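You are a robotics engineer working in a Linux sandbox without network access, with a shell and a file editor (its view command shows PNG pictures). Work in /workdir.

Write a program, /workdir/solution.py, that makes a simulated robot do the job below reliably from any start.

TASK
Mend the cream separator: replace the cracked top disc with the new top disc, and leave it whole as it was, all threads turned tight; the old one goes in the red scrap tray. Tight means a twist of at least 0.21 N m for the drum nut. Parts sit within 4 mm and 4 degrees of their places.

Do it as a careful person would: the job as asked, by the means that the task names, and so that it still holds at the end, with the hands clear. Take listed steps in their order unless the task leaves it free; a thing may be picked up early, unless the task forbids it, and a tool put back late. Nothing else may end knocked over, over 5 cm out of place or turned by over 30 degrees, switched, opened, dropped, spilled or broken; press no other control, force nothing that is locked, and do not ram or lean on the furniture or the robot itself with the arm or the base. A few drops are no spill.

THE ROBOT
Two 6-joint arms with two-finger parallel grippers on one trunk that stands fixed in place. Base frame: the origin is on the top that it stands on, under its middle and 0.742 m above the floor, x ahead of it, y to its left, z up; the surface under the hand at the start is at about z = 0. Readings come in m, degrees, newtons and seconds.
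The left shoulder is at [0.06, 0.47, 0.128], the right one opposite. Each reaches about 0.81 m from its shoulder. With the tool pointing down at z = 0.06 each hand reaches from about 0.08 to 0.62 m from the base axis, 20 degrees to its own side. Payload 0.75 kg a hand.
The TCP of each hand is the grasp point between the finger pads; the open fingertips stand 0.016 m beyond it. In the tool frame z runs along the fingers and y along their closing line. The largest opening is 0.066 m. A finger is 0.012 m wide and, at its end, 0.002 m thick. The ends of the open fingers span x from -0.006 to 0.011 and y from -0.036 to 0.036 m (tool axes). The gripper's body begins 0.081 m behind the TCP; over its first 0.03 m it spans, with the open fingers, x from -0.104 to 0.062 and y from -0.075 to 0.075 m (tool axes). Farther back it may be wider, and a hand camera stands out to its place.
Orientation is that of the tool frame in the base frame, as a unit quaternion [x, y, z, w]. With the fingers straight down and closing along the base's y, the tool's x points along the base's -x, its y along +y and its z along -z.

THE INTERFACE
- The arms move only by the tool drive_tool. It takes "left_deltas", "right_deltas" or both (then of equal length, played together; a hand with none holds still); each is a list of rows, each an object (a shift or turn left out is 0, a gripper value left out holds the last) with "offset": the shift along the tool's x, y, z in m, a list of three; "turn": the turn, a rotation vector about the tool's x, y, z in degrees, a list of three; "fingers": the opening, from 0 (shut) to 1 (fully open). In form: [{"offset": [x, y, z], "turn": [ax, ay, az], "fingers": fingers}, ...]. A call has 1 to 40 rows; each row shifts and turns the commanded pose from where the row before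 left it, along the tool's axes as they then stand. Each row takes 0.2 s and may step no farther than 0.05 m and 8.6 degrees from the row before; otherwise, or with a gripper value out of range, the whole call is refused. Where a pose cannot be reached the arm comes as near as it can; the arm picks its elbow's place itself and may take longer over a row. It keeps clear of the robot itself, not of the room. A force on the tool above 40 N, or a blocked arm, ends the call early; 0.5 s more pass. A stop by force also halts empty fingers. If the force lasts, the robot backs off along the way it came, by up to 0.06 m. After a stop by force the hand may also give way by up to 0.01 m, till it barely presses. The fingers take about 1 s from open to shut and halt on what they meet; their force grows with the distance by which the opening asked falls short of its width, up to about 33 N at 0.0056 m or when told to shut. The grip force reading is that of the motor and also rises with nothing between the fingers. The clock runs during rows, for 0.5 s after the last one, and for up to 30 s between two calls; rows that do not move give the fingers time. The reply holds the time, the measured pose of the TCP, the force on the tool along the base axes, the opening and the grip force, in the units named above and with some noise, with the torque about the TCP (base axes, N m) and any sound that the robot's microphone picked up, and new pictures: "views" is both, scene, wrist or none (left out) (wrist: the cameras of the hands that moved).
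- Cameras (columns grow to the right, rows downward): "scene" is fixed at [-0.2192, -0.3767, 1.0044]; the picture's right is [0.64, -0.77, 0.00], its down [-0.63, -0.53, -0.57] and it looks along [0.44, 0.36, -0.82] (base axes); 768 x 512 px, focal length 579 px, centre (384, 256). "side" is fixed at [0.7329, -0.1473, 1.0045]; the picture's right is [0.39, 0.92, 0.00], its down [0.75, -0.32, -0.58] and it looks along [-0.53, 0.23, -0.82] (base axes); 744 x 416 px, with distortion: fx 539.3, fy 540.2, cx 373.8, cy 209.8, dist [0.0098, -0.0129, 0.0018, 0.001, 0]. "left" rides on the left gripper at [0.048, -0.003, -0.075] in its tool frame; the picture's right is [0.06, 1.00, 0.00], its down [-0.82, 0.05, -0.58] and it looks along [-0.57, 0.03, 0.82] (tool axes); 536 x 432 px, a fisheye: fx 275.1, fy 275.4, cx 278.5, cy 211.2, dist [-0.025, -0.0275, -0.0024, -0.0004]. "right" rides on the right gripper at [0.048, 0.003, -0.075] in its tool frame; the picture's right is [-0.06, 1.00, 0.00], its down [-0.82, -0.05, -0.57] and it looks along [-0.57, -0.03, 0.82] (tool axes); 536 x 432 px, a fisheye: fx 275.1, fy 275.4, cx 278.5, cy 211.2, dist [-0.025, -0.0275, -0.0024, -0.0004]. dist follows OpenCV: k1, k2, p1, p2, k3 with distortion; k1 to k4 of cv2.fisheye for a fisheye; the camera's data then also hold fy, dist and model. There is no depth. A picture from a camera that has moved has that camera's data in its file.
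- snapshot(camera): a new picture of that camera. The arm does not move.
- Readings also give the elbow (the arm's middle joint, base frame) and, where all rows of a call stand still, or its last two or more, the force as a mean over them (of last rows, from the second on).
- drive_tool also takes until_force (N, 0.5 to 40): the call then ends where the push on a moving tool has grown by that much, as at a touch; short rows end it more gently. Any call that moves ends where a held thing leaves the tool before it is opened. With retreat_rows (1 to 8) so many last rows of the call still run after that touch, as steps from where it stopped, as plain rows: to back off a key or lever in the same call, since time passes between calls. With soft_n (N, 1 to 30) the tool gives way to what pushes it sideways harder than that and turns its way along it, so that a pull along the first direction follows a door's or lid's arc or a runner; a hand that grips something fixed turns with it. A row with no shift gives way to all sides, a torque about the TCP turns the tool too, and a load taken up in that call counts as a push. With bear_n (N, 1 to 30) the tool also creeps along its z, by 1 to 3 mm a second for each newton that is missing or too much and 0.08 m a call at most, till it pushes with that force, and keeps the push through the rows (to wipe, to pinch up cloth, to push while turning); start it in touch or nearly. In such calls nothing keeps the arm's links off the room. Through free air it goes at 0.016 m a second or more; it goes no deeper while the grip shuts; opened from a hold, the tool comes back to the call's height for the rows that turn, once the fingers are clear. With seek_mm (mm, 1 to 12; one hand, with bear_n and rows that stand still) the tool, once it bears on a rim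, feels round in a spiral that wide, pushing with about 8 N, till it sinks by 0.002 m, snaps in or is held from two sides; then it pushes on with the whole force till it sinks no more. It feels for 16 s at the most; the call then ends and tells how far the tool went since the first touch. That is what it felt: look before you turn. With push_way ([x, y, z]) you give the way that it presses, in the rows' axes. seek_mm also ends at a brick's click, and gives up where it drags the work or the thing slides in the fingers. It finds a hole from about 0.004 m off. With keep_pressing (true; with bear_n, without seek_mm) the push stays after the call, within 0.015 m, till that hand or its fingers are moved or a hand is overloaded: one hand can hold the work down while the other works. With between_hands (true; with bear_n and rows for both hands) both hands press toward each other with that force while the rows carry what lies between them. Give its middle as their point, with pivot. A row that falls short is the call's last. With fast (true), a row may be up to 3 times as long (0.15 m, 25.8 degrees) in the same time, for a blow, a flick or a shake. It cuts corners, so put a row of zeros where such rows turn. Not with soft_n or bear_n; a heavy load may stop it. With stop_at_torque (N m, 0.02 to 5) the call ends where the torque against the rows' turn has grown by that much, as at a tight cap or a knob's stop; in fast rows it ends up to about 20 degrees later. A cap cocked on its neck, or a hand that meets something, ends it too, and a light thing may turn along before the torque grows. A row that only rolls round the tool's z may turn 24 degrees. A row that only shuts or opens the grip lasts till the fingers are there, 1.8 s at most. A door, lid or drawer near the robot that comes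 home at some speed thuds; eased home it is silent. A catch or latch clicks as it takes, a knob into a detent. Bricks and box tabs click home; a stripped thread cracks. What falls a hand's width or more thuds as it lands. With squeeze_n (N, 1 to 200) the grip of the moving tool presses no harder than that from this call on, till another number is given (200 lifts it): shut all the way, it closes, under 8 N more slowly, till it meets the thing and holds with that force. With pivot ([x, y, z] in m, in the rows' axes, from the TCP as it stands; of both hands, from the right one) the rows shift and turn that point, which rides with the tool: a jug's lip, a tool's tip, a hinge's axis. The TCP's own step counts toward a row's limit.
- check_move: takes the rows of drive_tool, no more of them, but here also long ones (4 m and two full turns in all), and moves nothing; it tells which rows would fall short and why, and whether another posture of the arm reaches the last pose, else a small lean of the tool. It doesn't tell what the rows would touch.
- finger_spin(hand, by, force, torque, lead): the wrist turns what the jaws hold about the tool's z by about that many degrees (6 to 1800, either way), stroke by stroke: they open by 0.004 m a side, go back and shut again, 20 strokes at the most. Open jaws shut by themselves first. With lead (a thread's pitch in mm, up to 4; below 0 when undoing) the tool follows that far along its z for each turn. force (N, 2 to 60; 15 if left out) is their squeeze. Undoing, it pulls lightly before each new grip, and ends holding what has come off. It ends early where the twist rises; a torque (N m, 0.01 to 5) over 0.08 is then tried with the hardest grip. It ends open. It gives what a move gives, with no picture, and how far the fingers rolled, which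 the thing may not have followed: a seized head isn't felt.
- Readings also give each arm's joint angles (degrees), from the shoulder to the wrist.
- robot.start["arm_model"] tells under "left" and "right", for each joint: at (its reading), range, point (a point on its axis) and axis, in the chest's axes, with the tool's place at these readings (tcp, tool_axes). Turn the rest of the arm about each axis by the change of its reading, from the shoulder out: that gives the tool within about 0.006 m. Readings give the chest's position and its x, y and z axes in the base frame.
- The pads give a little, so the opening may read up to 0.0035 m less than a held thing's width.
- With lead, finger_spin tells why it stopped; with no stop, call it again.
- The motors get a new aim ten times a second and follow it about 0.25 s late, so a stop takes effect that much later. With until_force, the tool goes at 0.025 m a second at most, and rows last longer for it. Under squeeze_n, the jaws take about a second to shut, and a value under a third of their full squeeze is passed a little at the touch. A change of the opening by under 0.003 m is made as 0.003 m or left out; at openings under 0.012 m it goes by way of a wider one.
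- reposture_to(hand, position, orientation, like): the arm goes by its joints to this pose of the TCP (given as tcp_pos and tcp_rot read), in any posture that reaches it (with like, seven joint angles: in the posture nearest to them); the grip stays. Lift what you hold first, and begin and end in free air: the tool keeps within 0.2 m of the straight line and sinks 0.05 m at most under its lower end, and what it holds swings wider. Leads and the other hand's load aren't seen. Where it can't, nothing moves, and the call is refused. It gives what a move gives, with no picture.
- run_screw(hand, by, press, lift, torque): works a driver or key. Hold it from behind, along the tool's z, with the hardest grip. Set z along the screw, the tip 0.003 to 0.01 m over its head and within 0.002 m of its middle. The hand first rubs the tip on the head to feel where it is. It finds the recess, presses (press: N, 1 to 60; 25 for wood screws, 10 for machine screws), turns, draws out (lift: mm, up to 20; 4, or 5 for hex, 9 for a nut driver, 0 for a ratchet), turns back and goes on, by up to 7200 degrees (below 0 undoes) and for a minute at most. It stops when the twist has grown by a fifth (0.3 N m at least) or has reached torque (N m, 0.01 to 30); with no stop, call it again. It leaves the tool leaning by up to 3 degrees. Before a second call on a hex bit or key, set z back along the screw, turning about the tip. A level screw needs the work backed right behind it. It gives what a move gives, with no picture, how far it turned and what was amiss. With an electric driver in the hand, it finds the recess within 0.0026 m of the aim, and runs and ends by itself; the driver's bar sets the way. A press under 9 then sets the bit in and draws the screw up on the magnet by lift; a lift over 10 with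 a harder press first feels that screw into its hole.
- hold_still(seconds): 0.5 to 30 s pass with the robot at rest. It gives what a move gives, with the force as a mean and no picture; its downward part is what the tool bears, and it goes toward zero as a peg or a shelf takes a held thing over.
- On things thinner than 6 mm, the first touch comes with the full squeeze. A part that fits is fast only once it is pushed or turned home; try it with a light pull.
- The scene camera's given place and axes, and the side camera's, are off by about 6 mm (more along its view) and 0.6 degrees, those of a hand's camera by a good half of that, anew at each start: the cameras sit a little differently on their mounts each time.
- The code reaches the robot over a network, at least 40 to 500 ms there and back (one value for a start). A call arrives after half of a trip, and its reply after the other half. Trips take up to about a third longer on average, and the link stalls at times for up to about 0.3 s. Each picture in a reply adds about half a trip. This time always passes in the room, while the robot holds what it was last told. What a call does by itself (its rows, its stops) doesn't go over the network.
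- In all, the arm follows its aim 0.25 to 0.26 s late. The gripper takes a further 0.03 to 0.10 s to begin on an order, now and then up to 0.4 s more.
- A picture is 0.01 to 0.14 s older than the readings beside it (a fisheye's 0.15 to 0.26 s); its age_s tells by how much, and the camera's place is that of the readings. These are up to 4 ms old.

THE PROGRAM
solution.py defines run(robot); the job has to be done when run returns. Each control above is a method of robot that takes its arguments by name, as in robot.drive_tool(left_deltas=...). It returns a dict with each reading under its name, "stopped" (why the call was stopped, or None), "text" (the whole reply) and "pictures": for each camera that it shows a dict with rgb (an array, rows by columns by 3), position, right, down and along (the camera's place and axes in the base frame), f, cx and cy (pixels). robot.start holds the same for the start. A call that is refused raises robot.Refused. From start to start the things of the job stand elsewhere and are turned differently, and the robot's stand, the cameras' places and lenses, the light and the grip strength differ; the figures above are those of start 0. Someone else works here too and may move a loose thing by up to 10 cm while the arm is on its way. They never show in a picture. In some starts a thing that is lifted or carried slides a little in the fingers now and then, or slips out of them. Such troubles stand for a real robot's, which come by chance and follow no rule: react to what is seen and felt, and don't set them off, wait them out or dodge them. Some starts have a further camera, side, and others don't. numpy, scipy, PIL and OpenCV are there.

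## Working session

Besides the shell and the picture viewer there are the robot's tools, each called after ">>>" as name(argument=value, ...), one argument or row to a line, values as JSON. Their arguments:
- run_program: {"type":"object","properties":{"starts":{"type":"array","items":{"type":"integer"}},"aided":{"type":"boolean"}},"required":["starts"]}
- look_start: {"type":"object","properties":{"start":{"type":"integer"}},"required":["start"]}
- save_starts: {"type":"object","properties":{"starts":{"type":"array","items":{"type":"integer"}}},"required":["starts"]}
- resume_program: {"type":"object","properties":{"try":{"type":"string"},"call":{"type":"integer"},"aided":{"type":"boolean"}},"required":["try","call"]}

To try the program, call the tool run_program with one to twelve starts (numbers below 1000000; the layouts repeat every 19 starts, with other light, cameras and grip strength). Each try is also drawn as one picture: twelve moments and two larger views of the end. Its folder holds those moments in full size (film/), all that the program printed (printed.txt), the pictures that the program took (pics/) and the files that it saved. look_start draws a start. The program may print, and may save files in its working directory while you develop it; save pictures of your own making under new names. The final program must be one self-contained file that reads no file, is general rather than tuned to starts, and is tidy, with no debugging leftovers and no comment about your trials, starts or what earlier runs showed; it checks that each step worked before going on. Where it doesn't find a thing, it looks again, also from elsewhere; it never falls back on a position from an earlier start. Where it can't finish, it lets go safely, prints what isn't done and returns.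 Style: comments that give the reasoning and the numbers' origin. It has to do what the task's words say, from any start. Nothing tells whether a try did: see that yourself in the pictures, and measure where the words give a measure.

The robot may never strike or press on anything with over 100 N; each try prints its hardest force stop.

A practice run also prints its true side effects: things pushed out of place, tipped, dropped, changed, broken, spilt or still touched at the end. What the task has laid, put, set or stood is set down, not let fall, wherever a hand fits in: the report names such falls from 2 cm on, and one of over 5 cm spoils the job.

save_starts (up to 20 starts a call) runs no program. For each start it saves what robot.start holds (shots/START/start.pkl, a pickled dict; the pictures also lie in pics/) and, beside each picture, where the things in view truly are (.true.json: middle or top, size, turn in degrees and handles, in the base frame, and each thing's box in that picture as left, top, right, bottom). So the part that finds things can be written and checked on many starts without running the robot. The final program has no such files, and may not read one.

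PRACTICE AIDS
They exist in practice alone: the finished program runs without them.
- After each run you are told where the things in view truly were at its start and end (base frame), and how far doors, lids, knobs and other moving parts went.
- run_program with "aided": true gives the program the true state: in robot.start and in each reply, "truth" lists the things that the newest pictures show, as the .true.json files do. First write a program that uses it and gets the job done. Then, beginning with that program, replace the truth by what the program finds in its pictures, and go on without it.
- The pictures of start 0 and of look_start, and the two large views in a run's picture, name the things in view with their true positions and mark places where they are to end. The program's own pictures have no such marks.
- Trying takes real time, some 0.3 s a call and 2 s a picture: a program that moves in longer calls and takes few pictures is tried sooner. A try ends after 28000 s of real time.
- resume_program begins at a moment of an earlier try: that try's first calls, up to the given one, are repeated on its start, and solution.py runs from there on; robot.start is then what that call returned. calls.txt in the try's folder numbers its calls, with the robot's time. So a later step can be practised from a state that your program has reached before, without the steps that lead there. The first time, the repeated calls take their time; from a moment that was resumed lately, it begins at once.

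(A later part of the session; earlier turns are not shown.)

View /workdir/v/a.png

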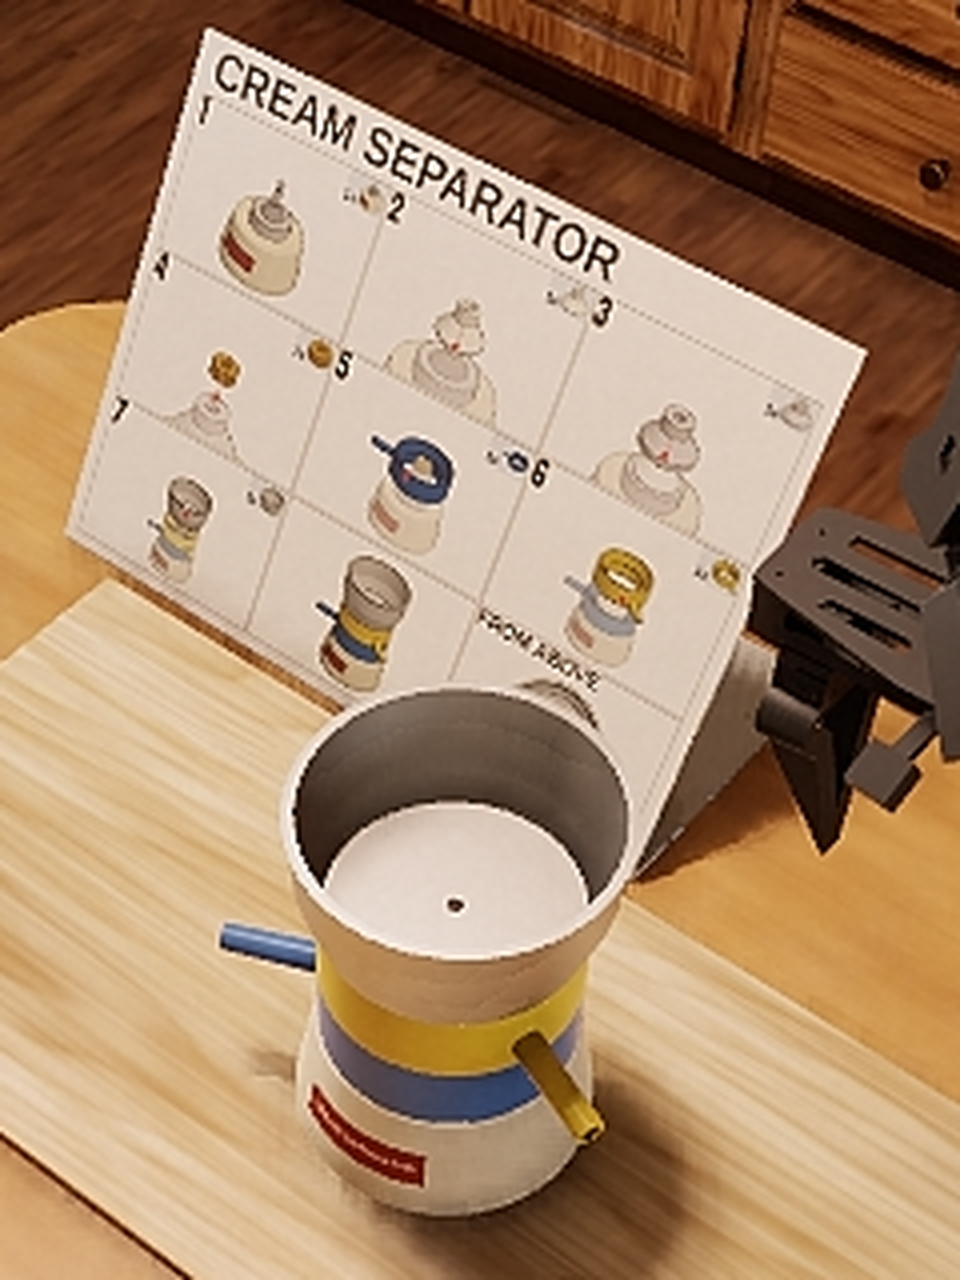

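View /workdir/v/scene0.png

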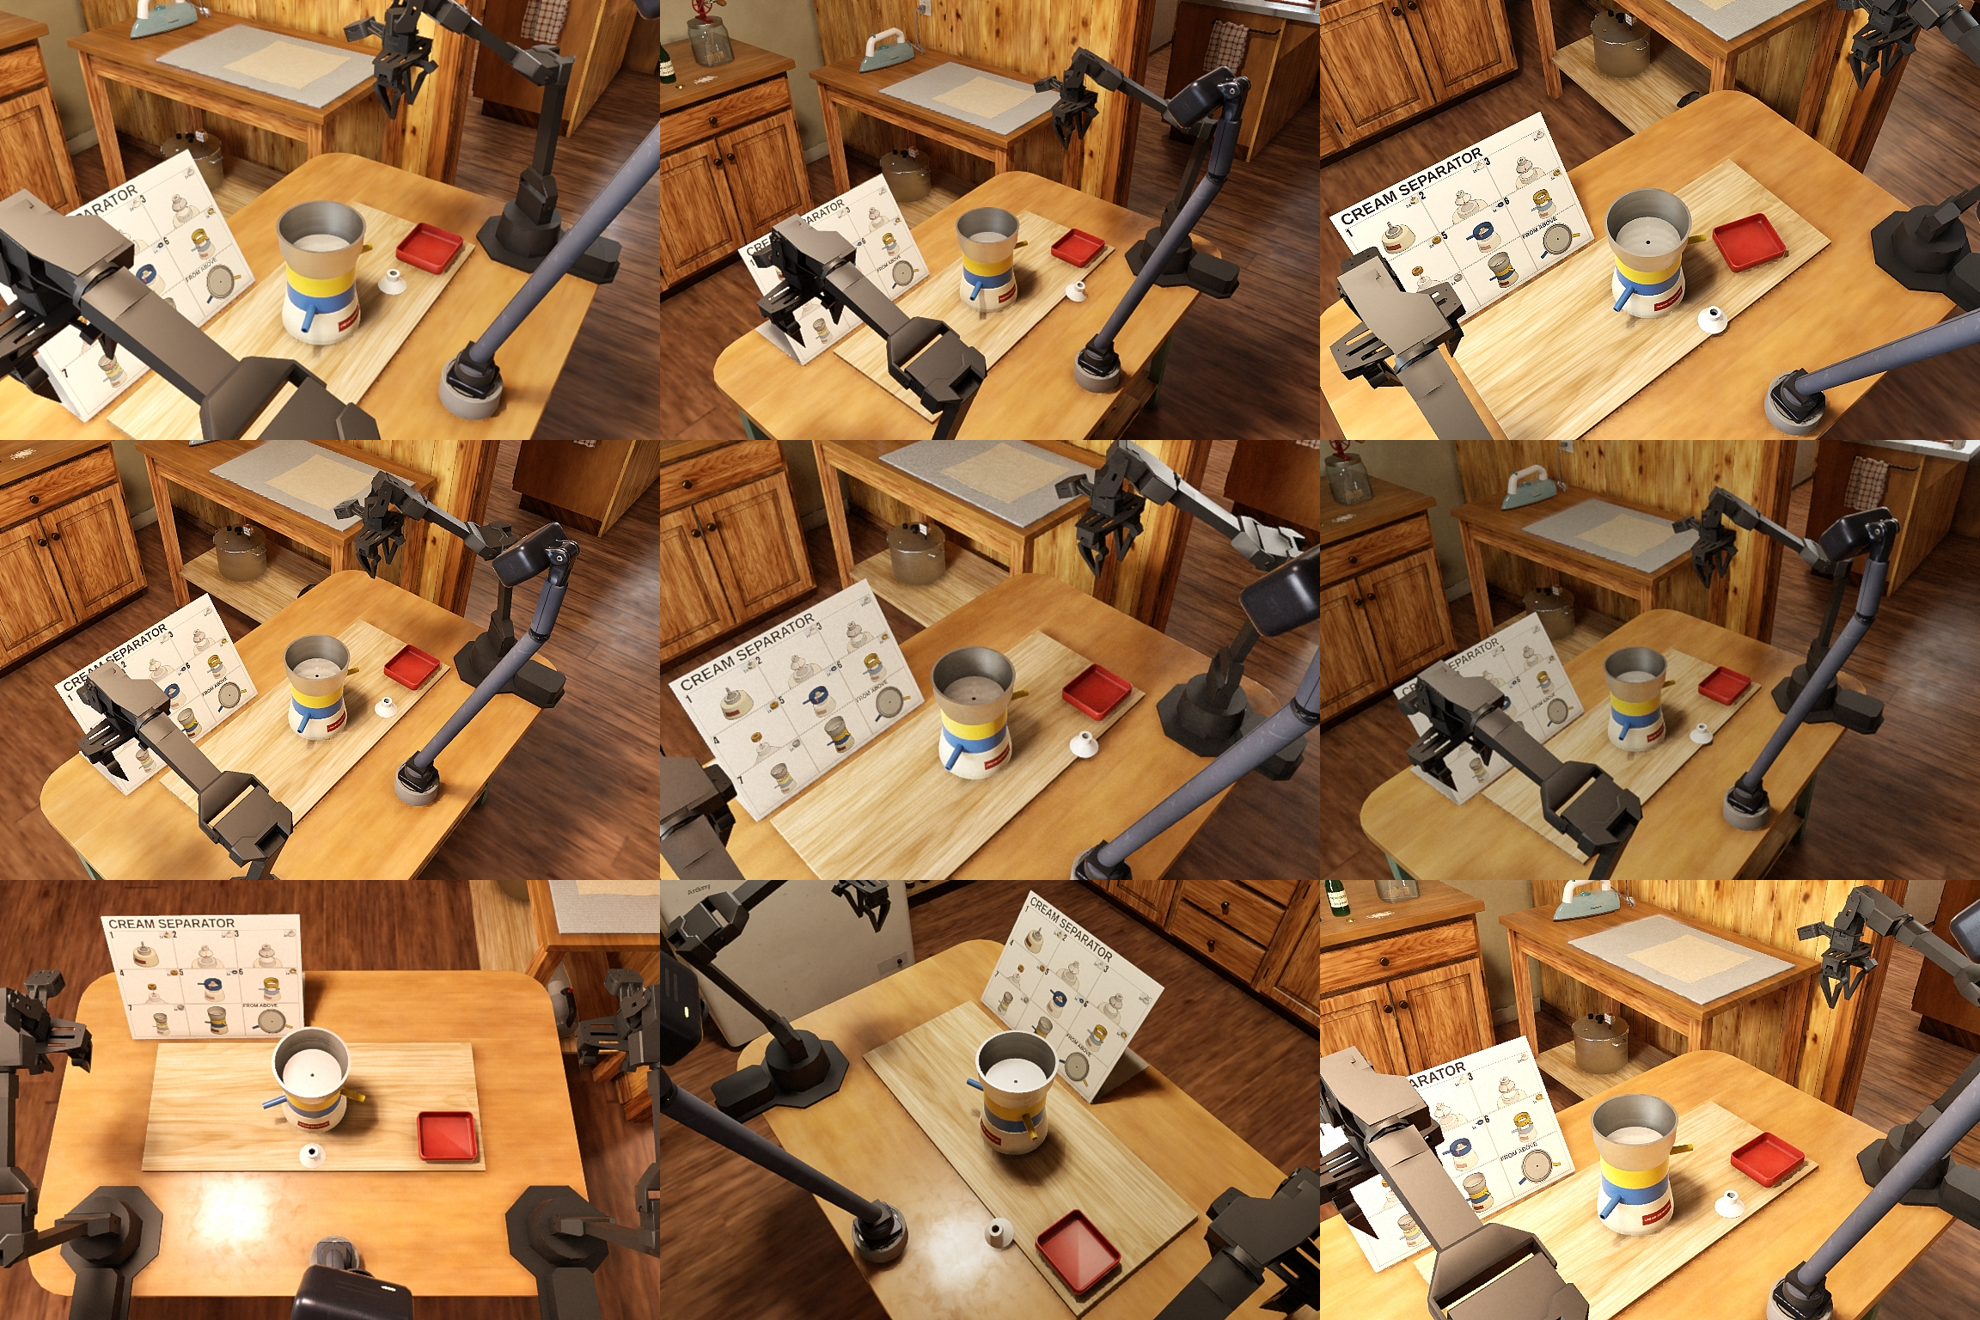

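View /workdir/v/scene1.png

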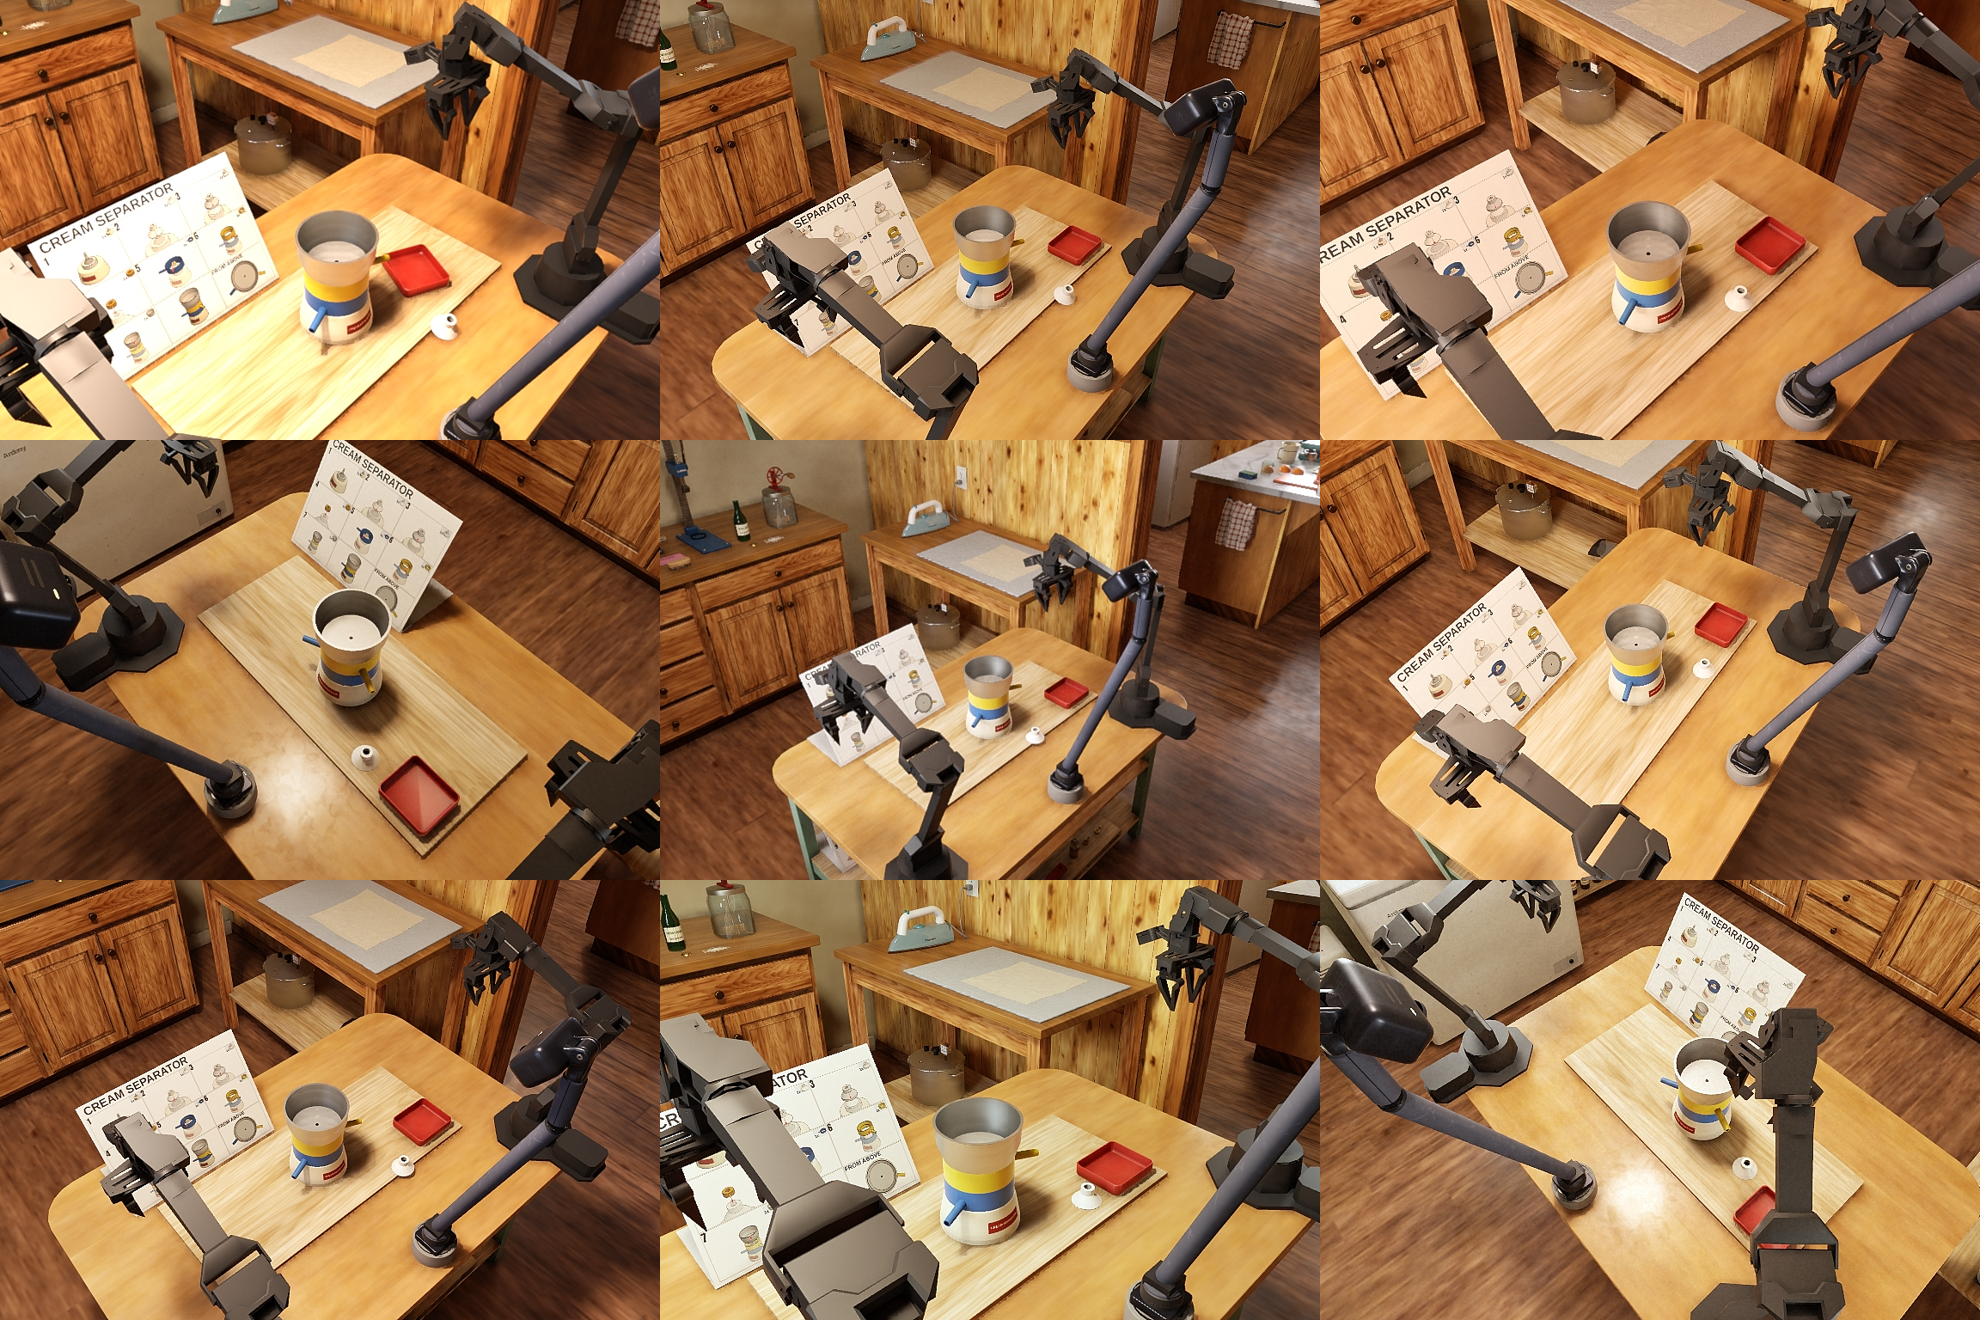

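```bash
mkdir -p /workdir/dev && cd /workdir/dev && cat > base0.py <<'EOF'
import numpy as np, cv2, time, os, pickle
from scipy.spatial.transform import Rotation as Rot
np.set_printoptions(precision=4, suppress=True, linewidth=200)

def down(yaw=0.0, pitch=0.0):
    """tool pointing down; yaw about base z; pitch>0 tips fingers forward (away from camera side)"""
    return Rot.from_euler('z', yaw, degrees=True) * Rot.from_euler('y', -pitch, degrees=True) * Rot.from_quat([0, 1, 0, 0])

class Arm:
    def __init__(s, robot, side):
        s.robot, s.side = robot, side
        s.take(robot.start)
        s.cp, s.cR = s.p.copy(), s.R
    def take(s, r):
        s.r = r
        s.p = np.array(r[s.side + '_tcp_pos']); s.R = Rot.from_quat(r[s.side + '_tcp_rot'])
        s.q = np.array(r[s.side + '_joint angles']); s.F = np.array(r[s.side + '_wrist_force']); s.T = np.array(r[s.side + '_wrist_torque'])
        s.opening = r[s.side + '_opening']
        return r
    def rows(s, p, R, step=0.03, ang=7.0, fingers=None):
        n = int(max(1, np.ceil(np.linalg.norm(p - s.cp) / step), np.ceil(np.degrees((s.cR.inv() * R).magnitude()) / ang)))
        dp = (p - s.cp) / n; dr = (s.cR.inv() * R).as_rotvec() / n
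        out = []; cur = s.cR
        for i in range(n):
            row = dict(offset=[float(v) for v in cur.inv().apply(dp)], turn=[float(v) for v in np.degrees(dr)])
            if fingers is not None: row['fingers'] = fingers
            out.append(row); cur = cur * Rot.from_rotvec(dr)
        return out
    def go(s, p, R=None, step=0.03, ang=7.0, fingers=None, still=0, **kw):
        p = np.array(p, float); R = s.cR if R is None else R
        rows = s.rows(p, R, step, ang, fingers) + [{} if fingers is None else {'fingers': fingers}] * still
        for i in range(0, len(rows), 40):
            r = s.take(s.robot.drive_tool(**{s.side + '_deltas': rows[i:i + 40]}, **kw))
        s.cp, s.cR = p, R
        print(s.side, 'cmd', p, 'err mm', (s.p - p) * 1000, 'deg', np.degrees((s.R * R.inv()).as_rotvec()), 'F', s.F, 'T', s.T, 'op', s.opening, 'stop', r['stopped'])
        return r
EOF
cat > e1.py <<'EOF'
def run(robot):
    print(os.getcwd(), os.listdir('.'), os.path.exists('/workdir/dev'))
    print([m for m in dir(robot) if not m.startswith('_')])
    L, R = Arm(robot, 'left'), Arm(robot, 'right')
    r = R.go([0.25, -0.3, 0.35], down(30))
    print(r['text']); print(r.keys())
    # leaflet
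    for p, pitch in [([0.45, 0.32, 0.27], 10), ([0.45, 0.215, 0.27], 10), ([0.45, 0.11, 0.27], 10), ([0.44, 0.13, 0.20], 10), ([0.43, 0.215, 0.16], 10), ([0.43, 0.32, 0.16], 10)]:
        if p[2] < 0.25 and p[1] < 0.2: p = [0.45, 0.16, 0.19]
        r = L.go(p, down(0, pitch), still=2, views='wrist')
    L.go([0.3, 0.4, 0.3], down(0))
    for i in range(4):
        R.go(R.cp, still=1)
    R.go([0.27, -0.05, 0.33], down(60), views='wrist', still=2)
    R.go([0.27, -0.05, 0.28], down(60), views='both', still=2)
    R.go([0.27, -0.17, 0.28], down(60), views='wrist', still=2)
    R.go([0.22, -0.2, 0.12], down(90), views='wrist', still=2)
    R.go([0.22, -0.2, 0.2], down(90), still=2)
    R.go([0.127, -0.126, 0.2], down(80), views='wrist', still=2)
    R.go([0.127, -0.126, 0.10], down(80), views='wrist', still=2)
    r = R.go([0.127, -0.126, 0.075], down(80), views='both', still=2)
    print(r['text']); print(r.get('truth'))
    print(robot.check_move(right_deltas=[dict(offset=[0, 0, -0.5])]))
    print({k: v for k, v in robot.snapshot(camera='side').items() if k != 'pictures'})
EOF
cat base0.py e1.py > ../solution.py
```

```text
(no output)
```

>>> run_program(
  starts=[0],
  aided=true,
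)

```text
start 0: the program ran to its end; ended at 41 s after 22 calls; force stops 0; side effects: none; picture: runs/002_start0/film.png
truly, at the start (base frame, m): new top disc middle [0.127, -0.126, 0.024], turned 156.0 degrees; skim milk spout middle [0.296, 0.019, 0.102], turned 110.0 degrees; cream spout middle [0.296, -0.029, 0.139], turned -110.0 degrees; milk bowl middle [0.305, -0.005, 0.193], turned -90.0 degrees; scrap top [0.22, -0.3, 0.016], turned -90.0 degrees; red scrap tray middle [0.22, -0.3, 0.026], turned -90.0 degrees; separator base middle [0.305, -0.005, 0.084], turned -90.0 degrees; separator board middle [0.305, -0.005, 0.006], turned -90.0 degrees; separator leaflet middle [0.575, 0.215, 0.133], turned -90.0 degrees
truly, at the end (base frame, m): new top disc middle [0.127, -0.126, 0.024], turned 156.0 degrees; skim milk spout middle [0.296, 0.019, 0.102], turned 110.0 degrees; cream spout middle [0.296, -0.029, 0.139], turned -110.0 degrees; milk bowl middle [0.305, -0.005, 0.193], turned -90.0 degrees; scrap top [0.22, -0.3, 0.016], turned -90.0 degrees; red scrap tray middle [0.22, -0.3, 0.026], turned -90.0 degrees; separator base middle [0.305, -0.005, 0.084], turned -90.0 degrees; separator board middle [0.305, -0.005, 0.006], turned -90.0 degrees; separator leaflet middle [0.575, 0.215, 0.133], turned -90.0 degrees
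.055, 0.033], 'yaw': 156.0, 'tilt': 16, 'foot_top_z': [-0.003, 0.05]}, {'name': 'skim milk spout', 'centre': [0.296, 0.019, 0.102], 'size': [0.179, 0.127, 0.04], 'yaw': 110.0, 'tilt': 0, 'foot_top_z': [0.082, 0.122]}, {'name': 'cream spout', 'centre': [0.296, -0.029, 0.139], 'size': [0.179, 0.127, 0.047], 'yaw': -110.0, 'tilt': 0, 'foot_top_z': [0.115, 0.162]}, {'name': 'milk bowl', 'centre': [0.305, -0.005, 0.193], 'size': [0.152, 0.152, 0.075], 'yaw': -90.0, 'tilt': 0, 'foot_top_z': [0.155, 0.23]}, {'name': 'scrap', 'top': [0.22, -0.3, 0.016], 'size': [0.119, 0.104], 'yaw': -90.0}, {'name': 'red scrap tray', 'centre': [0.22, -0.3, 0.026], 'size': [0.125, 0.11, 0.028], 'yaw': -90.0, 'tilt': 0, 'foot_top_z': [0.012, 0.04]}, {'name': 'separator base', 'centre': [0.305, -0.005, 0.084], 'size': [0.148, 0.148, 0.144], 'yaw': -90.0, 'tilt': 0, 'foot_top_z': [0.012, 0.156]}, {'name': 'separator board', 'centre': [0.305, -0.005, 0.006], 'size': [0.76, 0.32, 0.012], 'yaw': -90.0, 'tilt': 0, 'foot_top_z': [0.0, 0.012]}, {'name': 'separator leaflet', 'centre': [0.575, 0.215, 0.133], 'size': [0.42, 0.193, 0.265], 'yaw': -90.0, 'tilt': 0, 'foot_top_z': [0.0, 0.265]}], 'pictures': {}}
{'stopped': None, 'text': 'taken', 'taken': '', 'truth': [{'name': 'new top disc', 'centre': [0.127, -0.126, 0.024], 'size': [0.058, 0.055, 0.033], 'yaw': 156.0, 'tilt': 16, 'foot_top_z': [-0.003, 0.05]}, {'name': 'skim milk spout', 'centre': [0.296, 0.019, 0.102], 'size': [0.179, 0.127, 0.04], 'yaw': 110.0, 'tilt': 0, 'foot_top_z': [0.082, 0.122]}, {'name': 'cream spout', 'centre': [0.296, -0.029, 0.139], 'size': [0.179, 0.127, 0.047], 'yaw': -110.0, 'tilt': 0, 'foot_top_z': [0.115, 0.162]}, {'name': 'milk bowl', 'centre': [0.305, -0.005, 0.193], 'size': [0.152, 0.152, 0.075], 'yaw': -90.0, 'tilt': 0,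 'foot_top_z': [0.155, 0.23]}, {'name': 'scrap', 'top': [0.22, -0.3, 0.016], 'size': [0.119, 0.104], 'yaw': -90.0}, {'name': 'red scrap tray', 'centre': [0.22, -0.3, 0.026], 'size': [0.125, 0.11, 0.028], 'yaw': -90.0, 'tilt': 0, 'foot_top_z': [0.012, 0.04]}, {'name': 'separator base', 'centre': [0.305, -0.005, 0.084], 'size': [0.148, 0.148, 0.144], 'yaw': -90.0, 'tilt': 0, 'foot_top_z': [0.012, 0.156]}, {'name': 'separator board', 'centre': [0.305, -0.005, 0.006], 'size': [0.76, 0.32, 0.012], 'yaw': -90.0, 'tilt': 0, 'foot_top_z': [0.0, 0.012]}, {'name': 'separator leaflet', 'centre': [0.575, 0.215, 0.133], 'size': [0.42, 0.193, 0.265], 'yaw': -90.0, 'tilt': 0, 'foot_top_z': [0.0, 0.265]}]}
```

```bash
cd /workdir/runs/002_start0; ls . pics film; cut -c1-330 printed.txt; head -5 calls.txt | cut -c1-300
```

```text
.:
calls.txt
film
film.png
pics
printed.txt
solution.py

film:
00_0s.png
01_7s.png
02_13s.png
03_13s.png
04_19s.png
05_25s.png
06_27s.png
07_32s.png
08_38s.png
09_38s.png
10_40s.png
11_41s.png

pics:
000_left.json
000_left.png
000_right.json
000_right.png
000_scene.json
000_scene.png
000_side.json
000_side.png
002_left.json
002_left.png
003_left.json
003_left.png
005_left.json
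005_left.png
006_left.json
006_left.png
007_left.json
007_left.png
009_left.json
009_left.png
016_right.json
016_right.png
018_right.json
018_right.png
018_scene.json
018_scene.png
019_right.json
019_right.png
020_right.json
020_right.png
023_right.json
023_right.png
024_right.json
024_right.png
026_right.json
026_right.png
026_scene.json
026_scene.png
028_side.json
028_side.png
/workdir/runs/002_start0 ['.link', 'solution.py', 'printed.txt', 'pics'] True
['Refused', 'start']
right cmd [ 0.25 -0.3   0.35] err mm [ 0.3  2.  -0.2] deg [-0.0296  0.1107 -0.3438] F [1.6 0.9 2.5] T [-0.03  0.07 -0.03] op 0.066 stop None
clock: 1.8
left_tcp_pos: [0.301, 0.4698, 0.3254]
left_tcp_rot: [0.0, 1.0, 0.001, -0.004]
left_wrist_force: [0.2, -0.6, 0.2]
left_wrist_torque: [0.02, 0.02, 0.0]
left_opening: 0.066
left_grasp_force: 0.1
left_joint angles: [0.2, -19.1, 0.0, 90.8, -0.2, 108.8, 0.1]
left_elbow: [0.0181, 0.4703, 0.431]
right_tcp_pos: [0.2503, -0.298, 0.3498]
right_tcp_rot: [-0.256, 0.967, 0.0, -0.001]
right_wrist_force: [1.6, 0.9, 2.5]
right_wrist_torque: [-0.03, 0.07, -0.03]
right_opening: 0.066
right_grasp_force: 0.0
right_joint angles: [42.1, -14.9, 0.0, 82.1, 0.0, 113.0, 12.3]
right_elbow: [0.0458, -0.4831, 0.433]
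right joints allow a turn about the tool's z of: [160.0, -180.0]
chest position: [-0.0001, -0.0001, 0.1278]
chest axes: [[1.0, 0.0, 0.0], [0.0, 1.0, 0.0], [0.0, 0.0, 1.0]]
dict_keys(['stopped', 'text', 'clock', 'left_tcp_pos', 'left_tcp_rot', 'left_wrist_force', 'left_wrist_torque', 'left_opening', 'left_grasp_force', 'left_joint angles', 'left_elbow', 'right_tcp_pos', 'right_tcp_rot', 'right_wrist_force', 'right_wrist_torque', 'right_opening', 'right_grasp_force', 'right_joint angles', 'right_elb
left cmd [0.45 0.32 0.27] err mm [-2.5  1.5 -1.4] deg [ 0.6006  0.8247 -0.2925] F [-2.9  0.6 -0.8] T [-0.03  0.05  0.03] op 0.066 stop None
left cmd [0.45  0.215 0.27 ] err mm [-0.7 -0.1 -2.4] deg [ 0.3625  0.13   -0.1984] F [-2.8  2.1 -2.6] T [-0.09 -0.03 -0.03] op 0.066 stop None
left cmd [0.45 0.11 0.27] err mm [-0.1  4.6 -2.7] deg [ 0.3525  0.0158 -0.0842] F [-1.7  2.7 -0.6] T [-0.07  0.   -0.04] op 0.066 stop None
left cmd [0.45 0.16 0.19] err mm [  1.1   2.8 -10.3] deg [1.1412 0.7105 0.0998] F [ 4.  -2.5 -0.4] T [0.08 0.08 0.02] op 0.066 stop None
left cmd [0.43  0.215 0.16 ] err mm [  0.1   4.8 -10.2] deg [1.2556 1.0531 0.1099] F [ 3.3 -1.9  0.7] T [0.1  0.04 0.03] op 0.066 stop None
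left cmd [0.43 0.32 0.16] err mm [ 0.9  4.5 -6.8] deg [0.789  0.9389 0.184 ] F [ 3.  -1.1  0. ] T [0.03 0.06 0.01] op 0.066 stop None
left cmd [0.3 0.4 0.3] err mm [ 0.7  4.4 -6.5] deg [ 0.6875  0.4584 -0.1146] F [-1.5  1.1 -1.7] T [ 0.   -0.09  0.  ] op 0.066 stop None
right cmd [ 0.25 -0.3   0.35] err mm [ 0.4  0.4 -1. ] deg [ 0.      0.     -0.0929] F [0.  0.3 0.2] T [-0.02  0.   -0.02] op 0.066 stop None
right cmd [ 0.25 -0.3   0.35] err mm [ 0.3  0.4 -1. ] deg [ 0.      0.     -0.0929] F [-0.3  0.2  0.1] T [-0.01  0.    0.  ] op 0.066 stop None
right cmd [ 0.25 -0.3   0.35] err mm [ 0.3  0.4 -1. ] deg [ 0.      0.     -0.0929] F [-0.1  0.6  0.1] T [-0.01  0.    0.02] op 0.066 stop None
right cmd [ 0.25 -0.3   0.35] err mm [ 0.3  0.3 -0.9] deg [ 0.      0.     -0.0929] F [1.  1.  0.6] T [ 0.   -0.01 -0.03] op 0.066 stop None
right cmd [ 0.27 -0.05  0.33] err mm [ -1.2 -24.3   1. ] deg [ 0.271  -0.2403 -3.1813] F [-2.4 -3.2 -3.4] T [ 0.03 -0.03 -0.03] op 0.066 stop None
right cmd [ 0.27 -0.05  0.28] err mm [ -0.4 -22.1  -6.2] deg [-0.6838  0.2671 -3.1267] F [1.7 4.7 2.8] T [-0.06  0.06  0.  ] op 0.066 stop None
right cmd [ 0.27 -0.17  0.28] err mm [ -7.3 -22.1  -2.5] deg [-0.1719  0.2977 -3.026 ] F [1.7 3.3 1.9] T [-0.09  0.    0.  ] op 0.066 stop None
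right cmd [ 0.22 -0.2   0.12] err mm [ -7.8 -21.    1.2] deg [ 0.      0.     -3.4027] F [0.4 1.8 0.8] T [-0.1   0.03  0.03] op 0.066 stop None
right cmd [ 0.22 -0.2   0.2 ] err mm [ -9.4 -23.2  -4.7] deg [-0.4861  0.3241 -3.0788] F [-0.5  0.1 -2.1] T [ 0.08 -0.02 -0.04] op 0.066 stop None
right cmd [ 0.127 -0.126  0.2  ] err mm [ -4.5 -19.6  -0.4] deg [-0.0283 -0.323  -2.9131] F [ 0.  -2.5 -1.7] T [ 0.09 -0.02  0.03] op 0.066 stop None
right cmd [ 0.127 -0.126  0.1  ] err mm [ -3.8 -15.6   4.8] deg [ 0.5299 -0.4532 -2.913 ] F [-0.7  0.6  1.9] T [-0.08 -0.01  0.01] op 0.066 stop None
right cmd [ 0.127 -0.126  0.075] err mm [ -3.8 -15.7   4.6] deg [ 0.5299 -0.4532 -2.913 ] F [-0.3  0.3  0.7] T [-0.09 -0.02  0.01] op 0.066 stop None
clock: 39.5
left_tcp_pos: [0.3006, 0.4045, 0.2965]
left_tcp_rot: [0.001, 1.0, 0.004, -0.001]
left_wrist_force: [-0.3, -0.8, -0.2]
left_mean force: [0.12, -0.1, -0.29]
left_wrist_torque: [0.02, 0.02, 0.0]
left_opening: 0.066
left_grasp_force: 0.1
left_joint angles: [15.5, -19.3, 0.0, 96.7, -0.4, 102.8, 15.2]
left_elbow: [0.0189, 0.481, 0.4312]
right_tcp_pos: [0.1232, -0.1417, 0.0796]
right_tcp_rot: [-0.623, 0.782, 0.001, 0.006]
right_wrist_force: [-0.3, 0.3, 0.7]
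right_mean force: [0.05, 0.84, 1.17]
right_wrist_torque: [-0.09, -0.02, 0.01]
right_opening: 0.066
right_grasp_force: 0.1
right_joint angles: [79.3, 2.1, 0.0, 117.1, -0.3, 60.2, 2.3]
right_elbow: [0.0731, -0.4012, 0.4261]
right joints allow a turn about the tool's z of: [170.0, -170.0]
chest position: [-0.0001, -0.0001, 0.1278]
chest axes: [[1.0, 0.0, 0.0], [0.0, 1.0, 0.0], [0.0, 0.0, 1.0]]
[{'name': 'new top disc', 'centre': [0.127, -0.126, 0.024], 'size': [0.058, 0.055, 0.033], 'yaw': 156.0, 'tilt': 16, 'foot_top_z': [-0.003, 0.05]}, {'name': 'skim milk spout', 'centre': [0.296, 0.019, 0.102], 'size': [0.179, 0.127, 0.04], 'yaw': 110.0, 'tilt': 0, 'foot_top_z': [0.082, 0.122]}, {'name': 'cream spout', 'centre': [
{'stopped': None, 'text': 'right hand would fall short: row 1 (row 1: joint 5 at its end (1 is at the shoulder); short by 0.177 m and 0.0 degrees; no clear posture reaches the last pose from here)', 'right hand would fall short': 'row 1 (row 1: joint 5 at its end (1 is at the shoulder); short by 0.177 m and 0.0 degrees; no clear
{'stopped': None, 'text': 'taken', 'taken': '', 'truth': [{'name': 'new top disc', 'centre': [0.127, -0.126, 0.024], 'size': [0.058, 0.055, 0.033], 'yaw': 156.0, 'tilt': 16, 'foot_top_z': [-0.003, 0.05]}, {'name': 'skim milk spout', 'centre': [0.296, 0.019, 0.102], 'size': [0.179, 0.127, 0.04], 'yaw': 110.0, 'tilt': 0, 'foot_top
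1 1.8 s drive_tool
2 4.6 s drive_tool
3 6.8 s drive_tool
4 8.8 s drive_tool
5 10.9 s drive_tool
```

```bash
cd /workdir/dev; cat > mont.py <<'EOF'
import sys
from PIL import Image, ImageDraw
def mont(files, out, cols=3, scale=1.0, rot=False, crop=None):
    ims=[]
    for f in files:
        im=Image.open(f).convert('RGB')
        if crop: im=im.crop(crop)
        if rot: im=im.rotate(180)
        im=im.resize((int(im.width*scale),int(im.height*scale)),Image.LANCZOS)
        ImageDraw.Draw(im).text((3,3),f.split('/')[-1][:-4],fill=(0,255,0))
        ims.append(im)
    w=max(i.width for i in ims); h=max(i.height for i in ims)
    W=Image.new('RGB',(w*min(cols,len(ims)),h*((len(ims)+cols-1)//cols)))
    for k,im in enumerate(ims): W.paste(im,((k%cols)*w,(k//cols)*h))
    W.save(out)
if __name__=='__main__':
    import argparse
    a=argparse.ArgumentParser(); a.add_argument('files',nargs='+'); a.add_argument('-o',default='/workdir/v/a.png'); a.add_argument('-c',type=int,default=3); a.add_argument('-s',type=float,default=1); a.add_argument('-r',action='store_true'); a.add_argument('--crop',default=None)
    a=a.parse_args(); mont(a.files,a.o,a.c,a.s,a.r,tuple(map(int,a.crop.split(','))) if a.crop else None)
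EOF
cd ../runs/002_start0/pics; python3 /workdir/dev/mont.py 00[2-9]_left.png -r -s 1.2; python3 /workdir/dev/mont.py 01*_right.png 02[046]_right.png -r -s 1.2 -o /workdir/v/b.png
```

```text
(no output)
```

View /workdir/v/a.png

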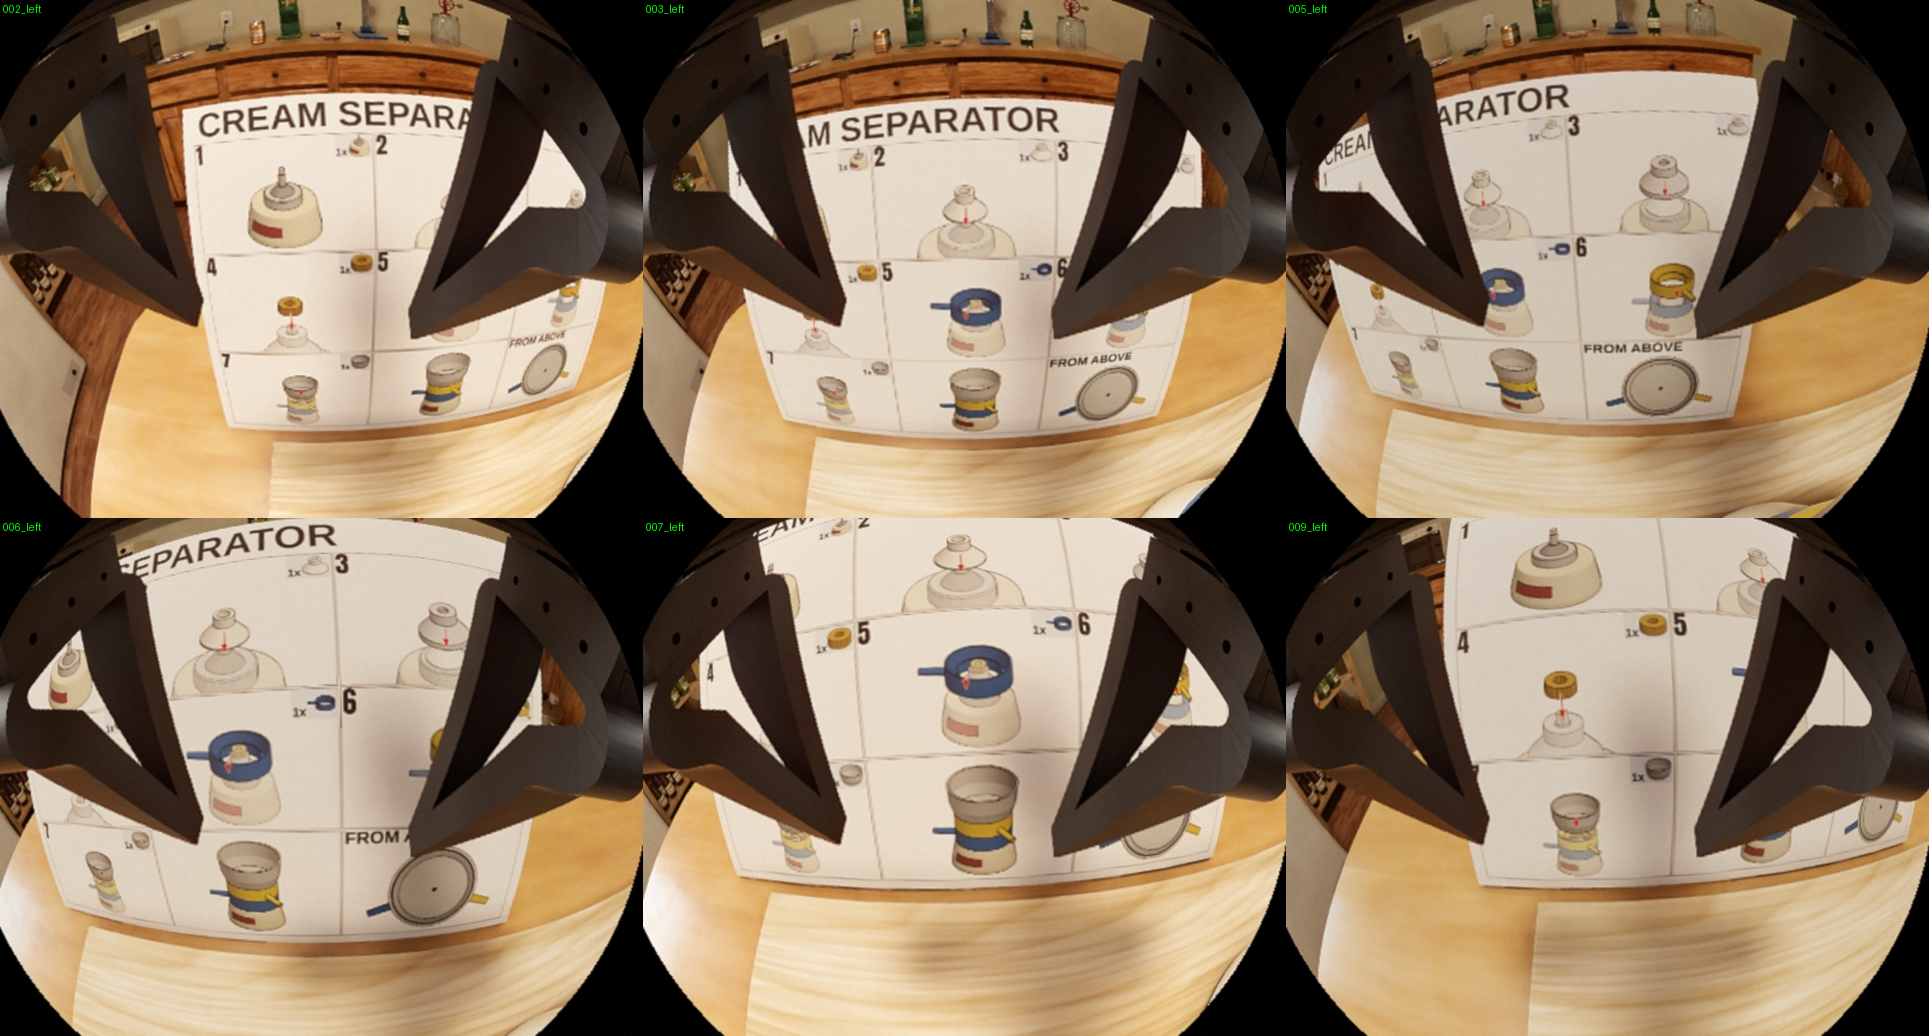

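View /workdir/v/b.png

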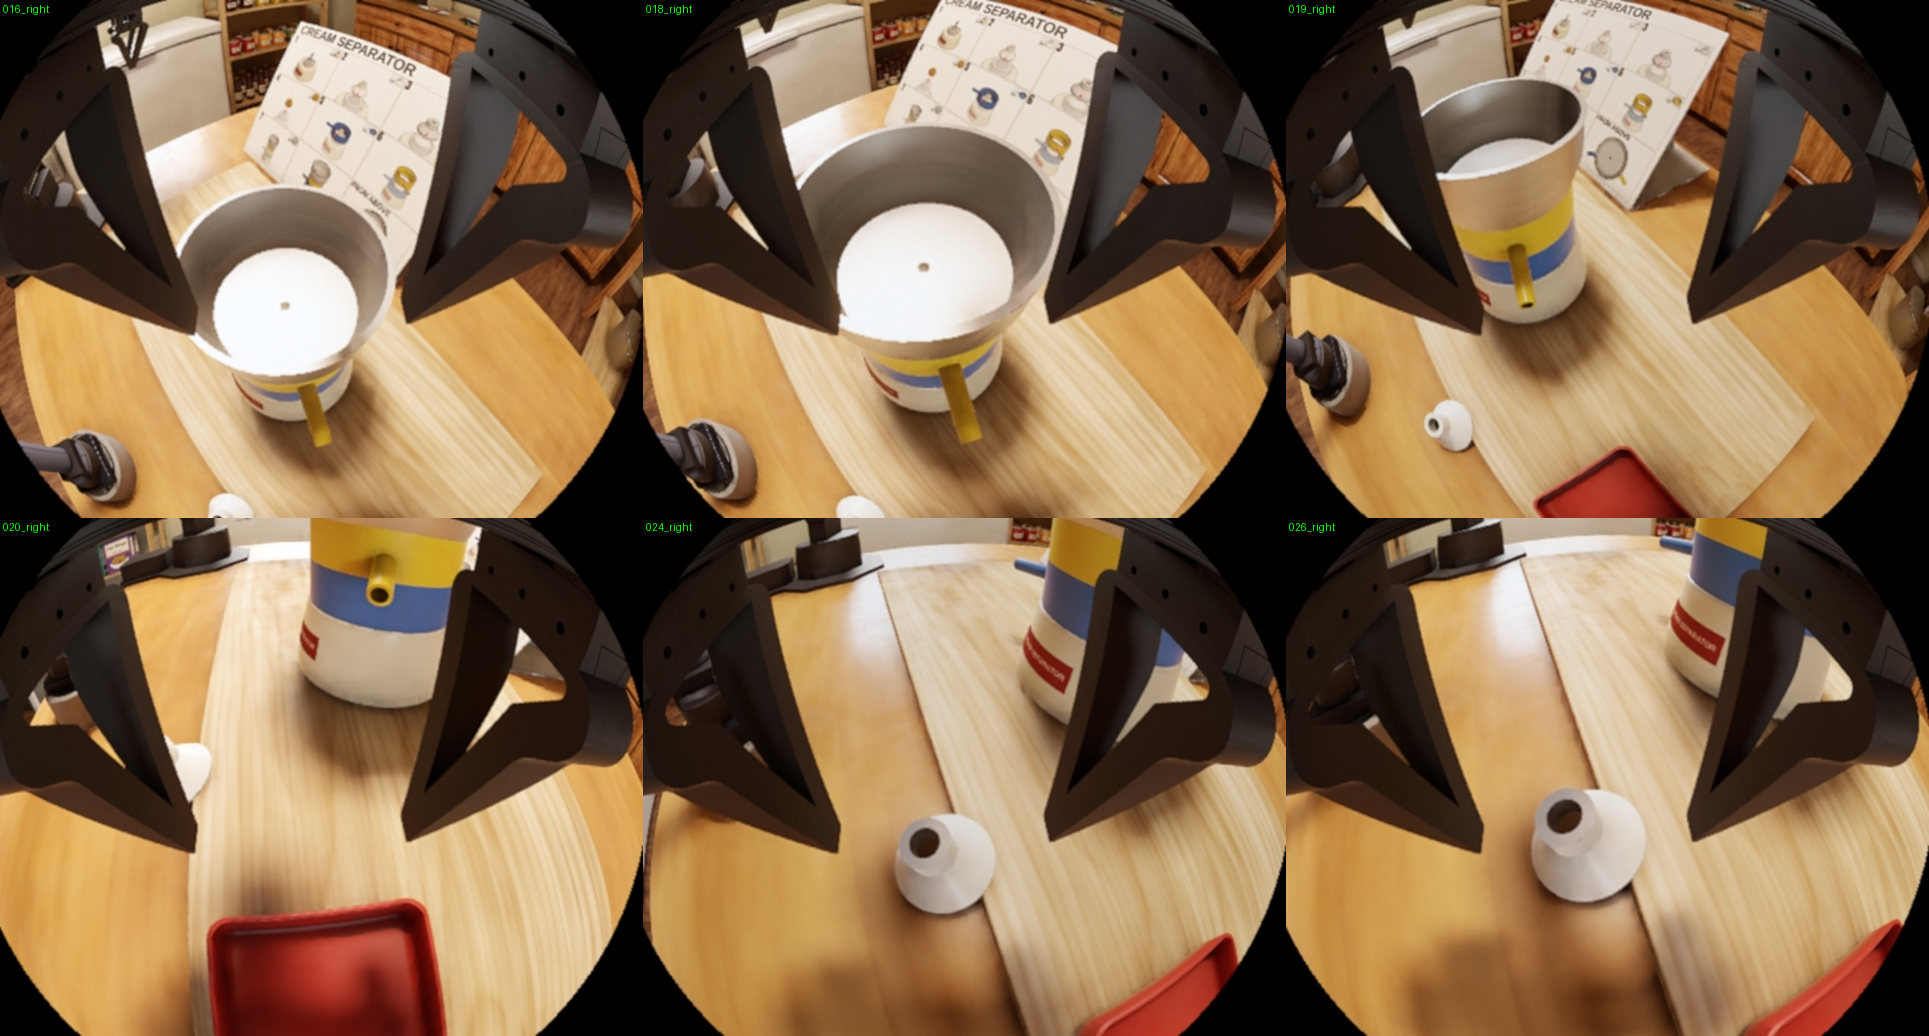

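```bash
cd /workdir/runs/002_start0/pics; python3 -c "
from PIL import Image
def c(f,x,y,w=55):
    return Image.open(f).rotate(180).crop((x-w,y-w,x+w,y+w)).resize((440,440),Image.BICUBIC)
ims=[c('009_left.png',225,50),c('006_left.png',187,110),c('007_left.png',265,48),c('005_left.png',315,160),c('009_left.png',230,165),c('007_left.png',278,148),c('005_left.png',320,250),c('007_left.png',283,250),]
W=Image.new('RGB',(1760,880))
for k,i in enumerate(ims): W.paste(i,((k%4)*440,k//4*440))
W.save('/workdir/v/a.png')"
```

```text
(no output)
```

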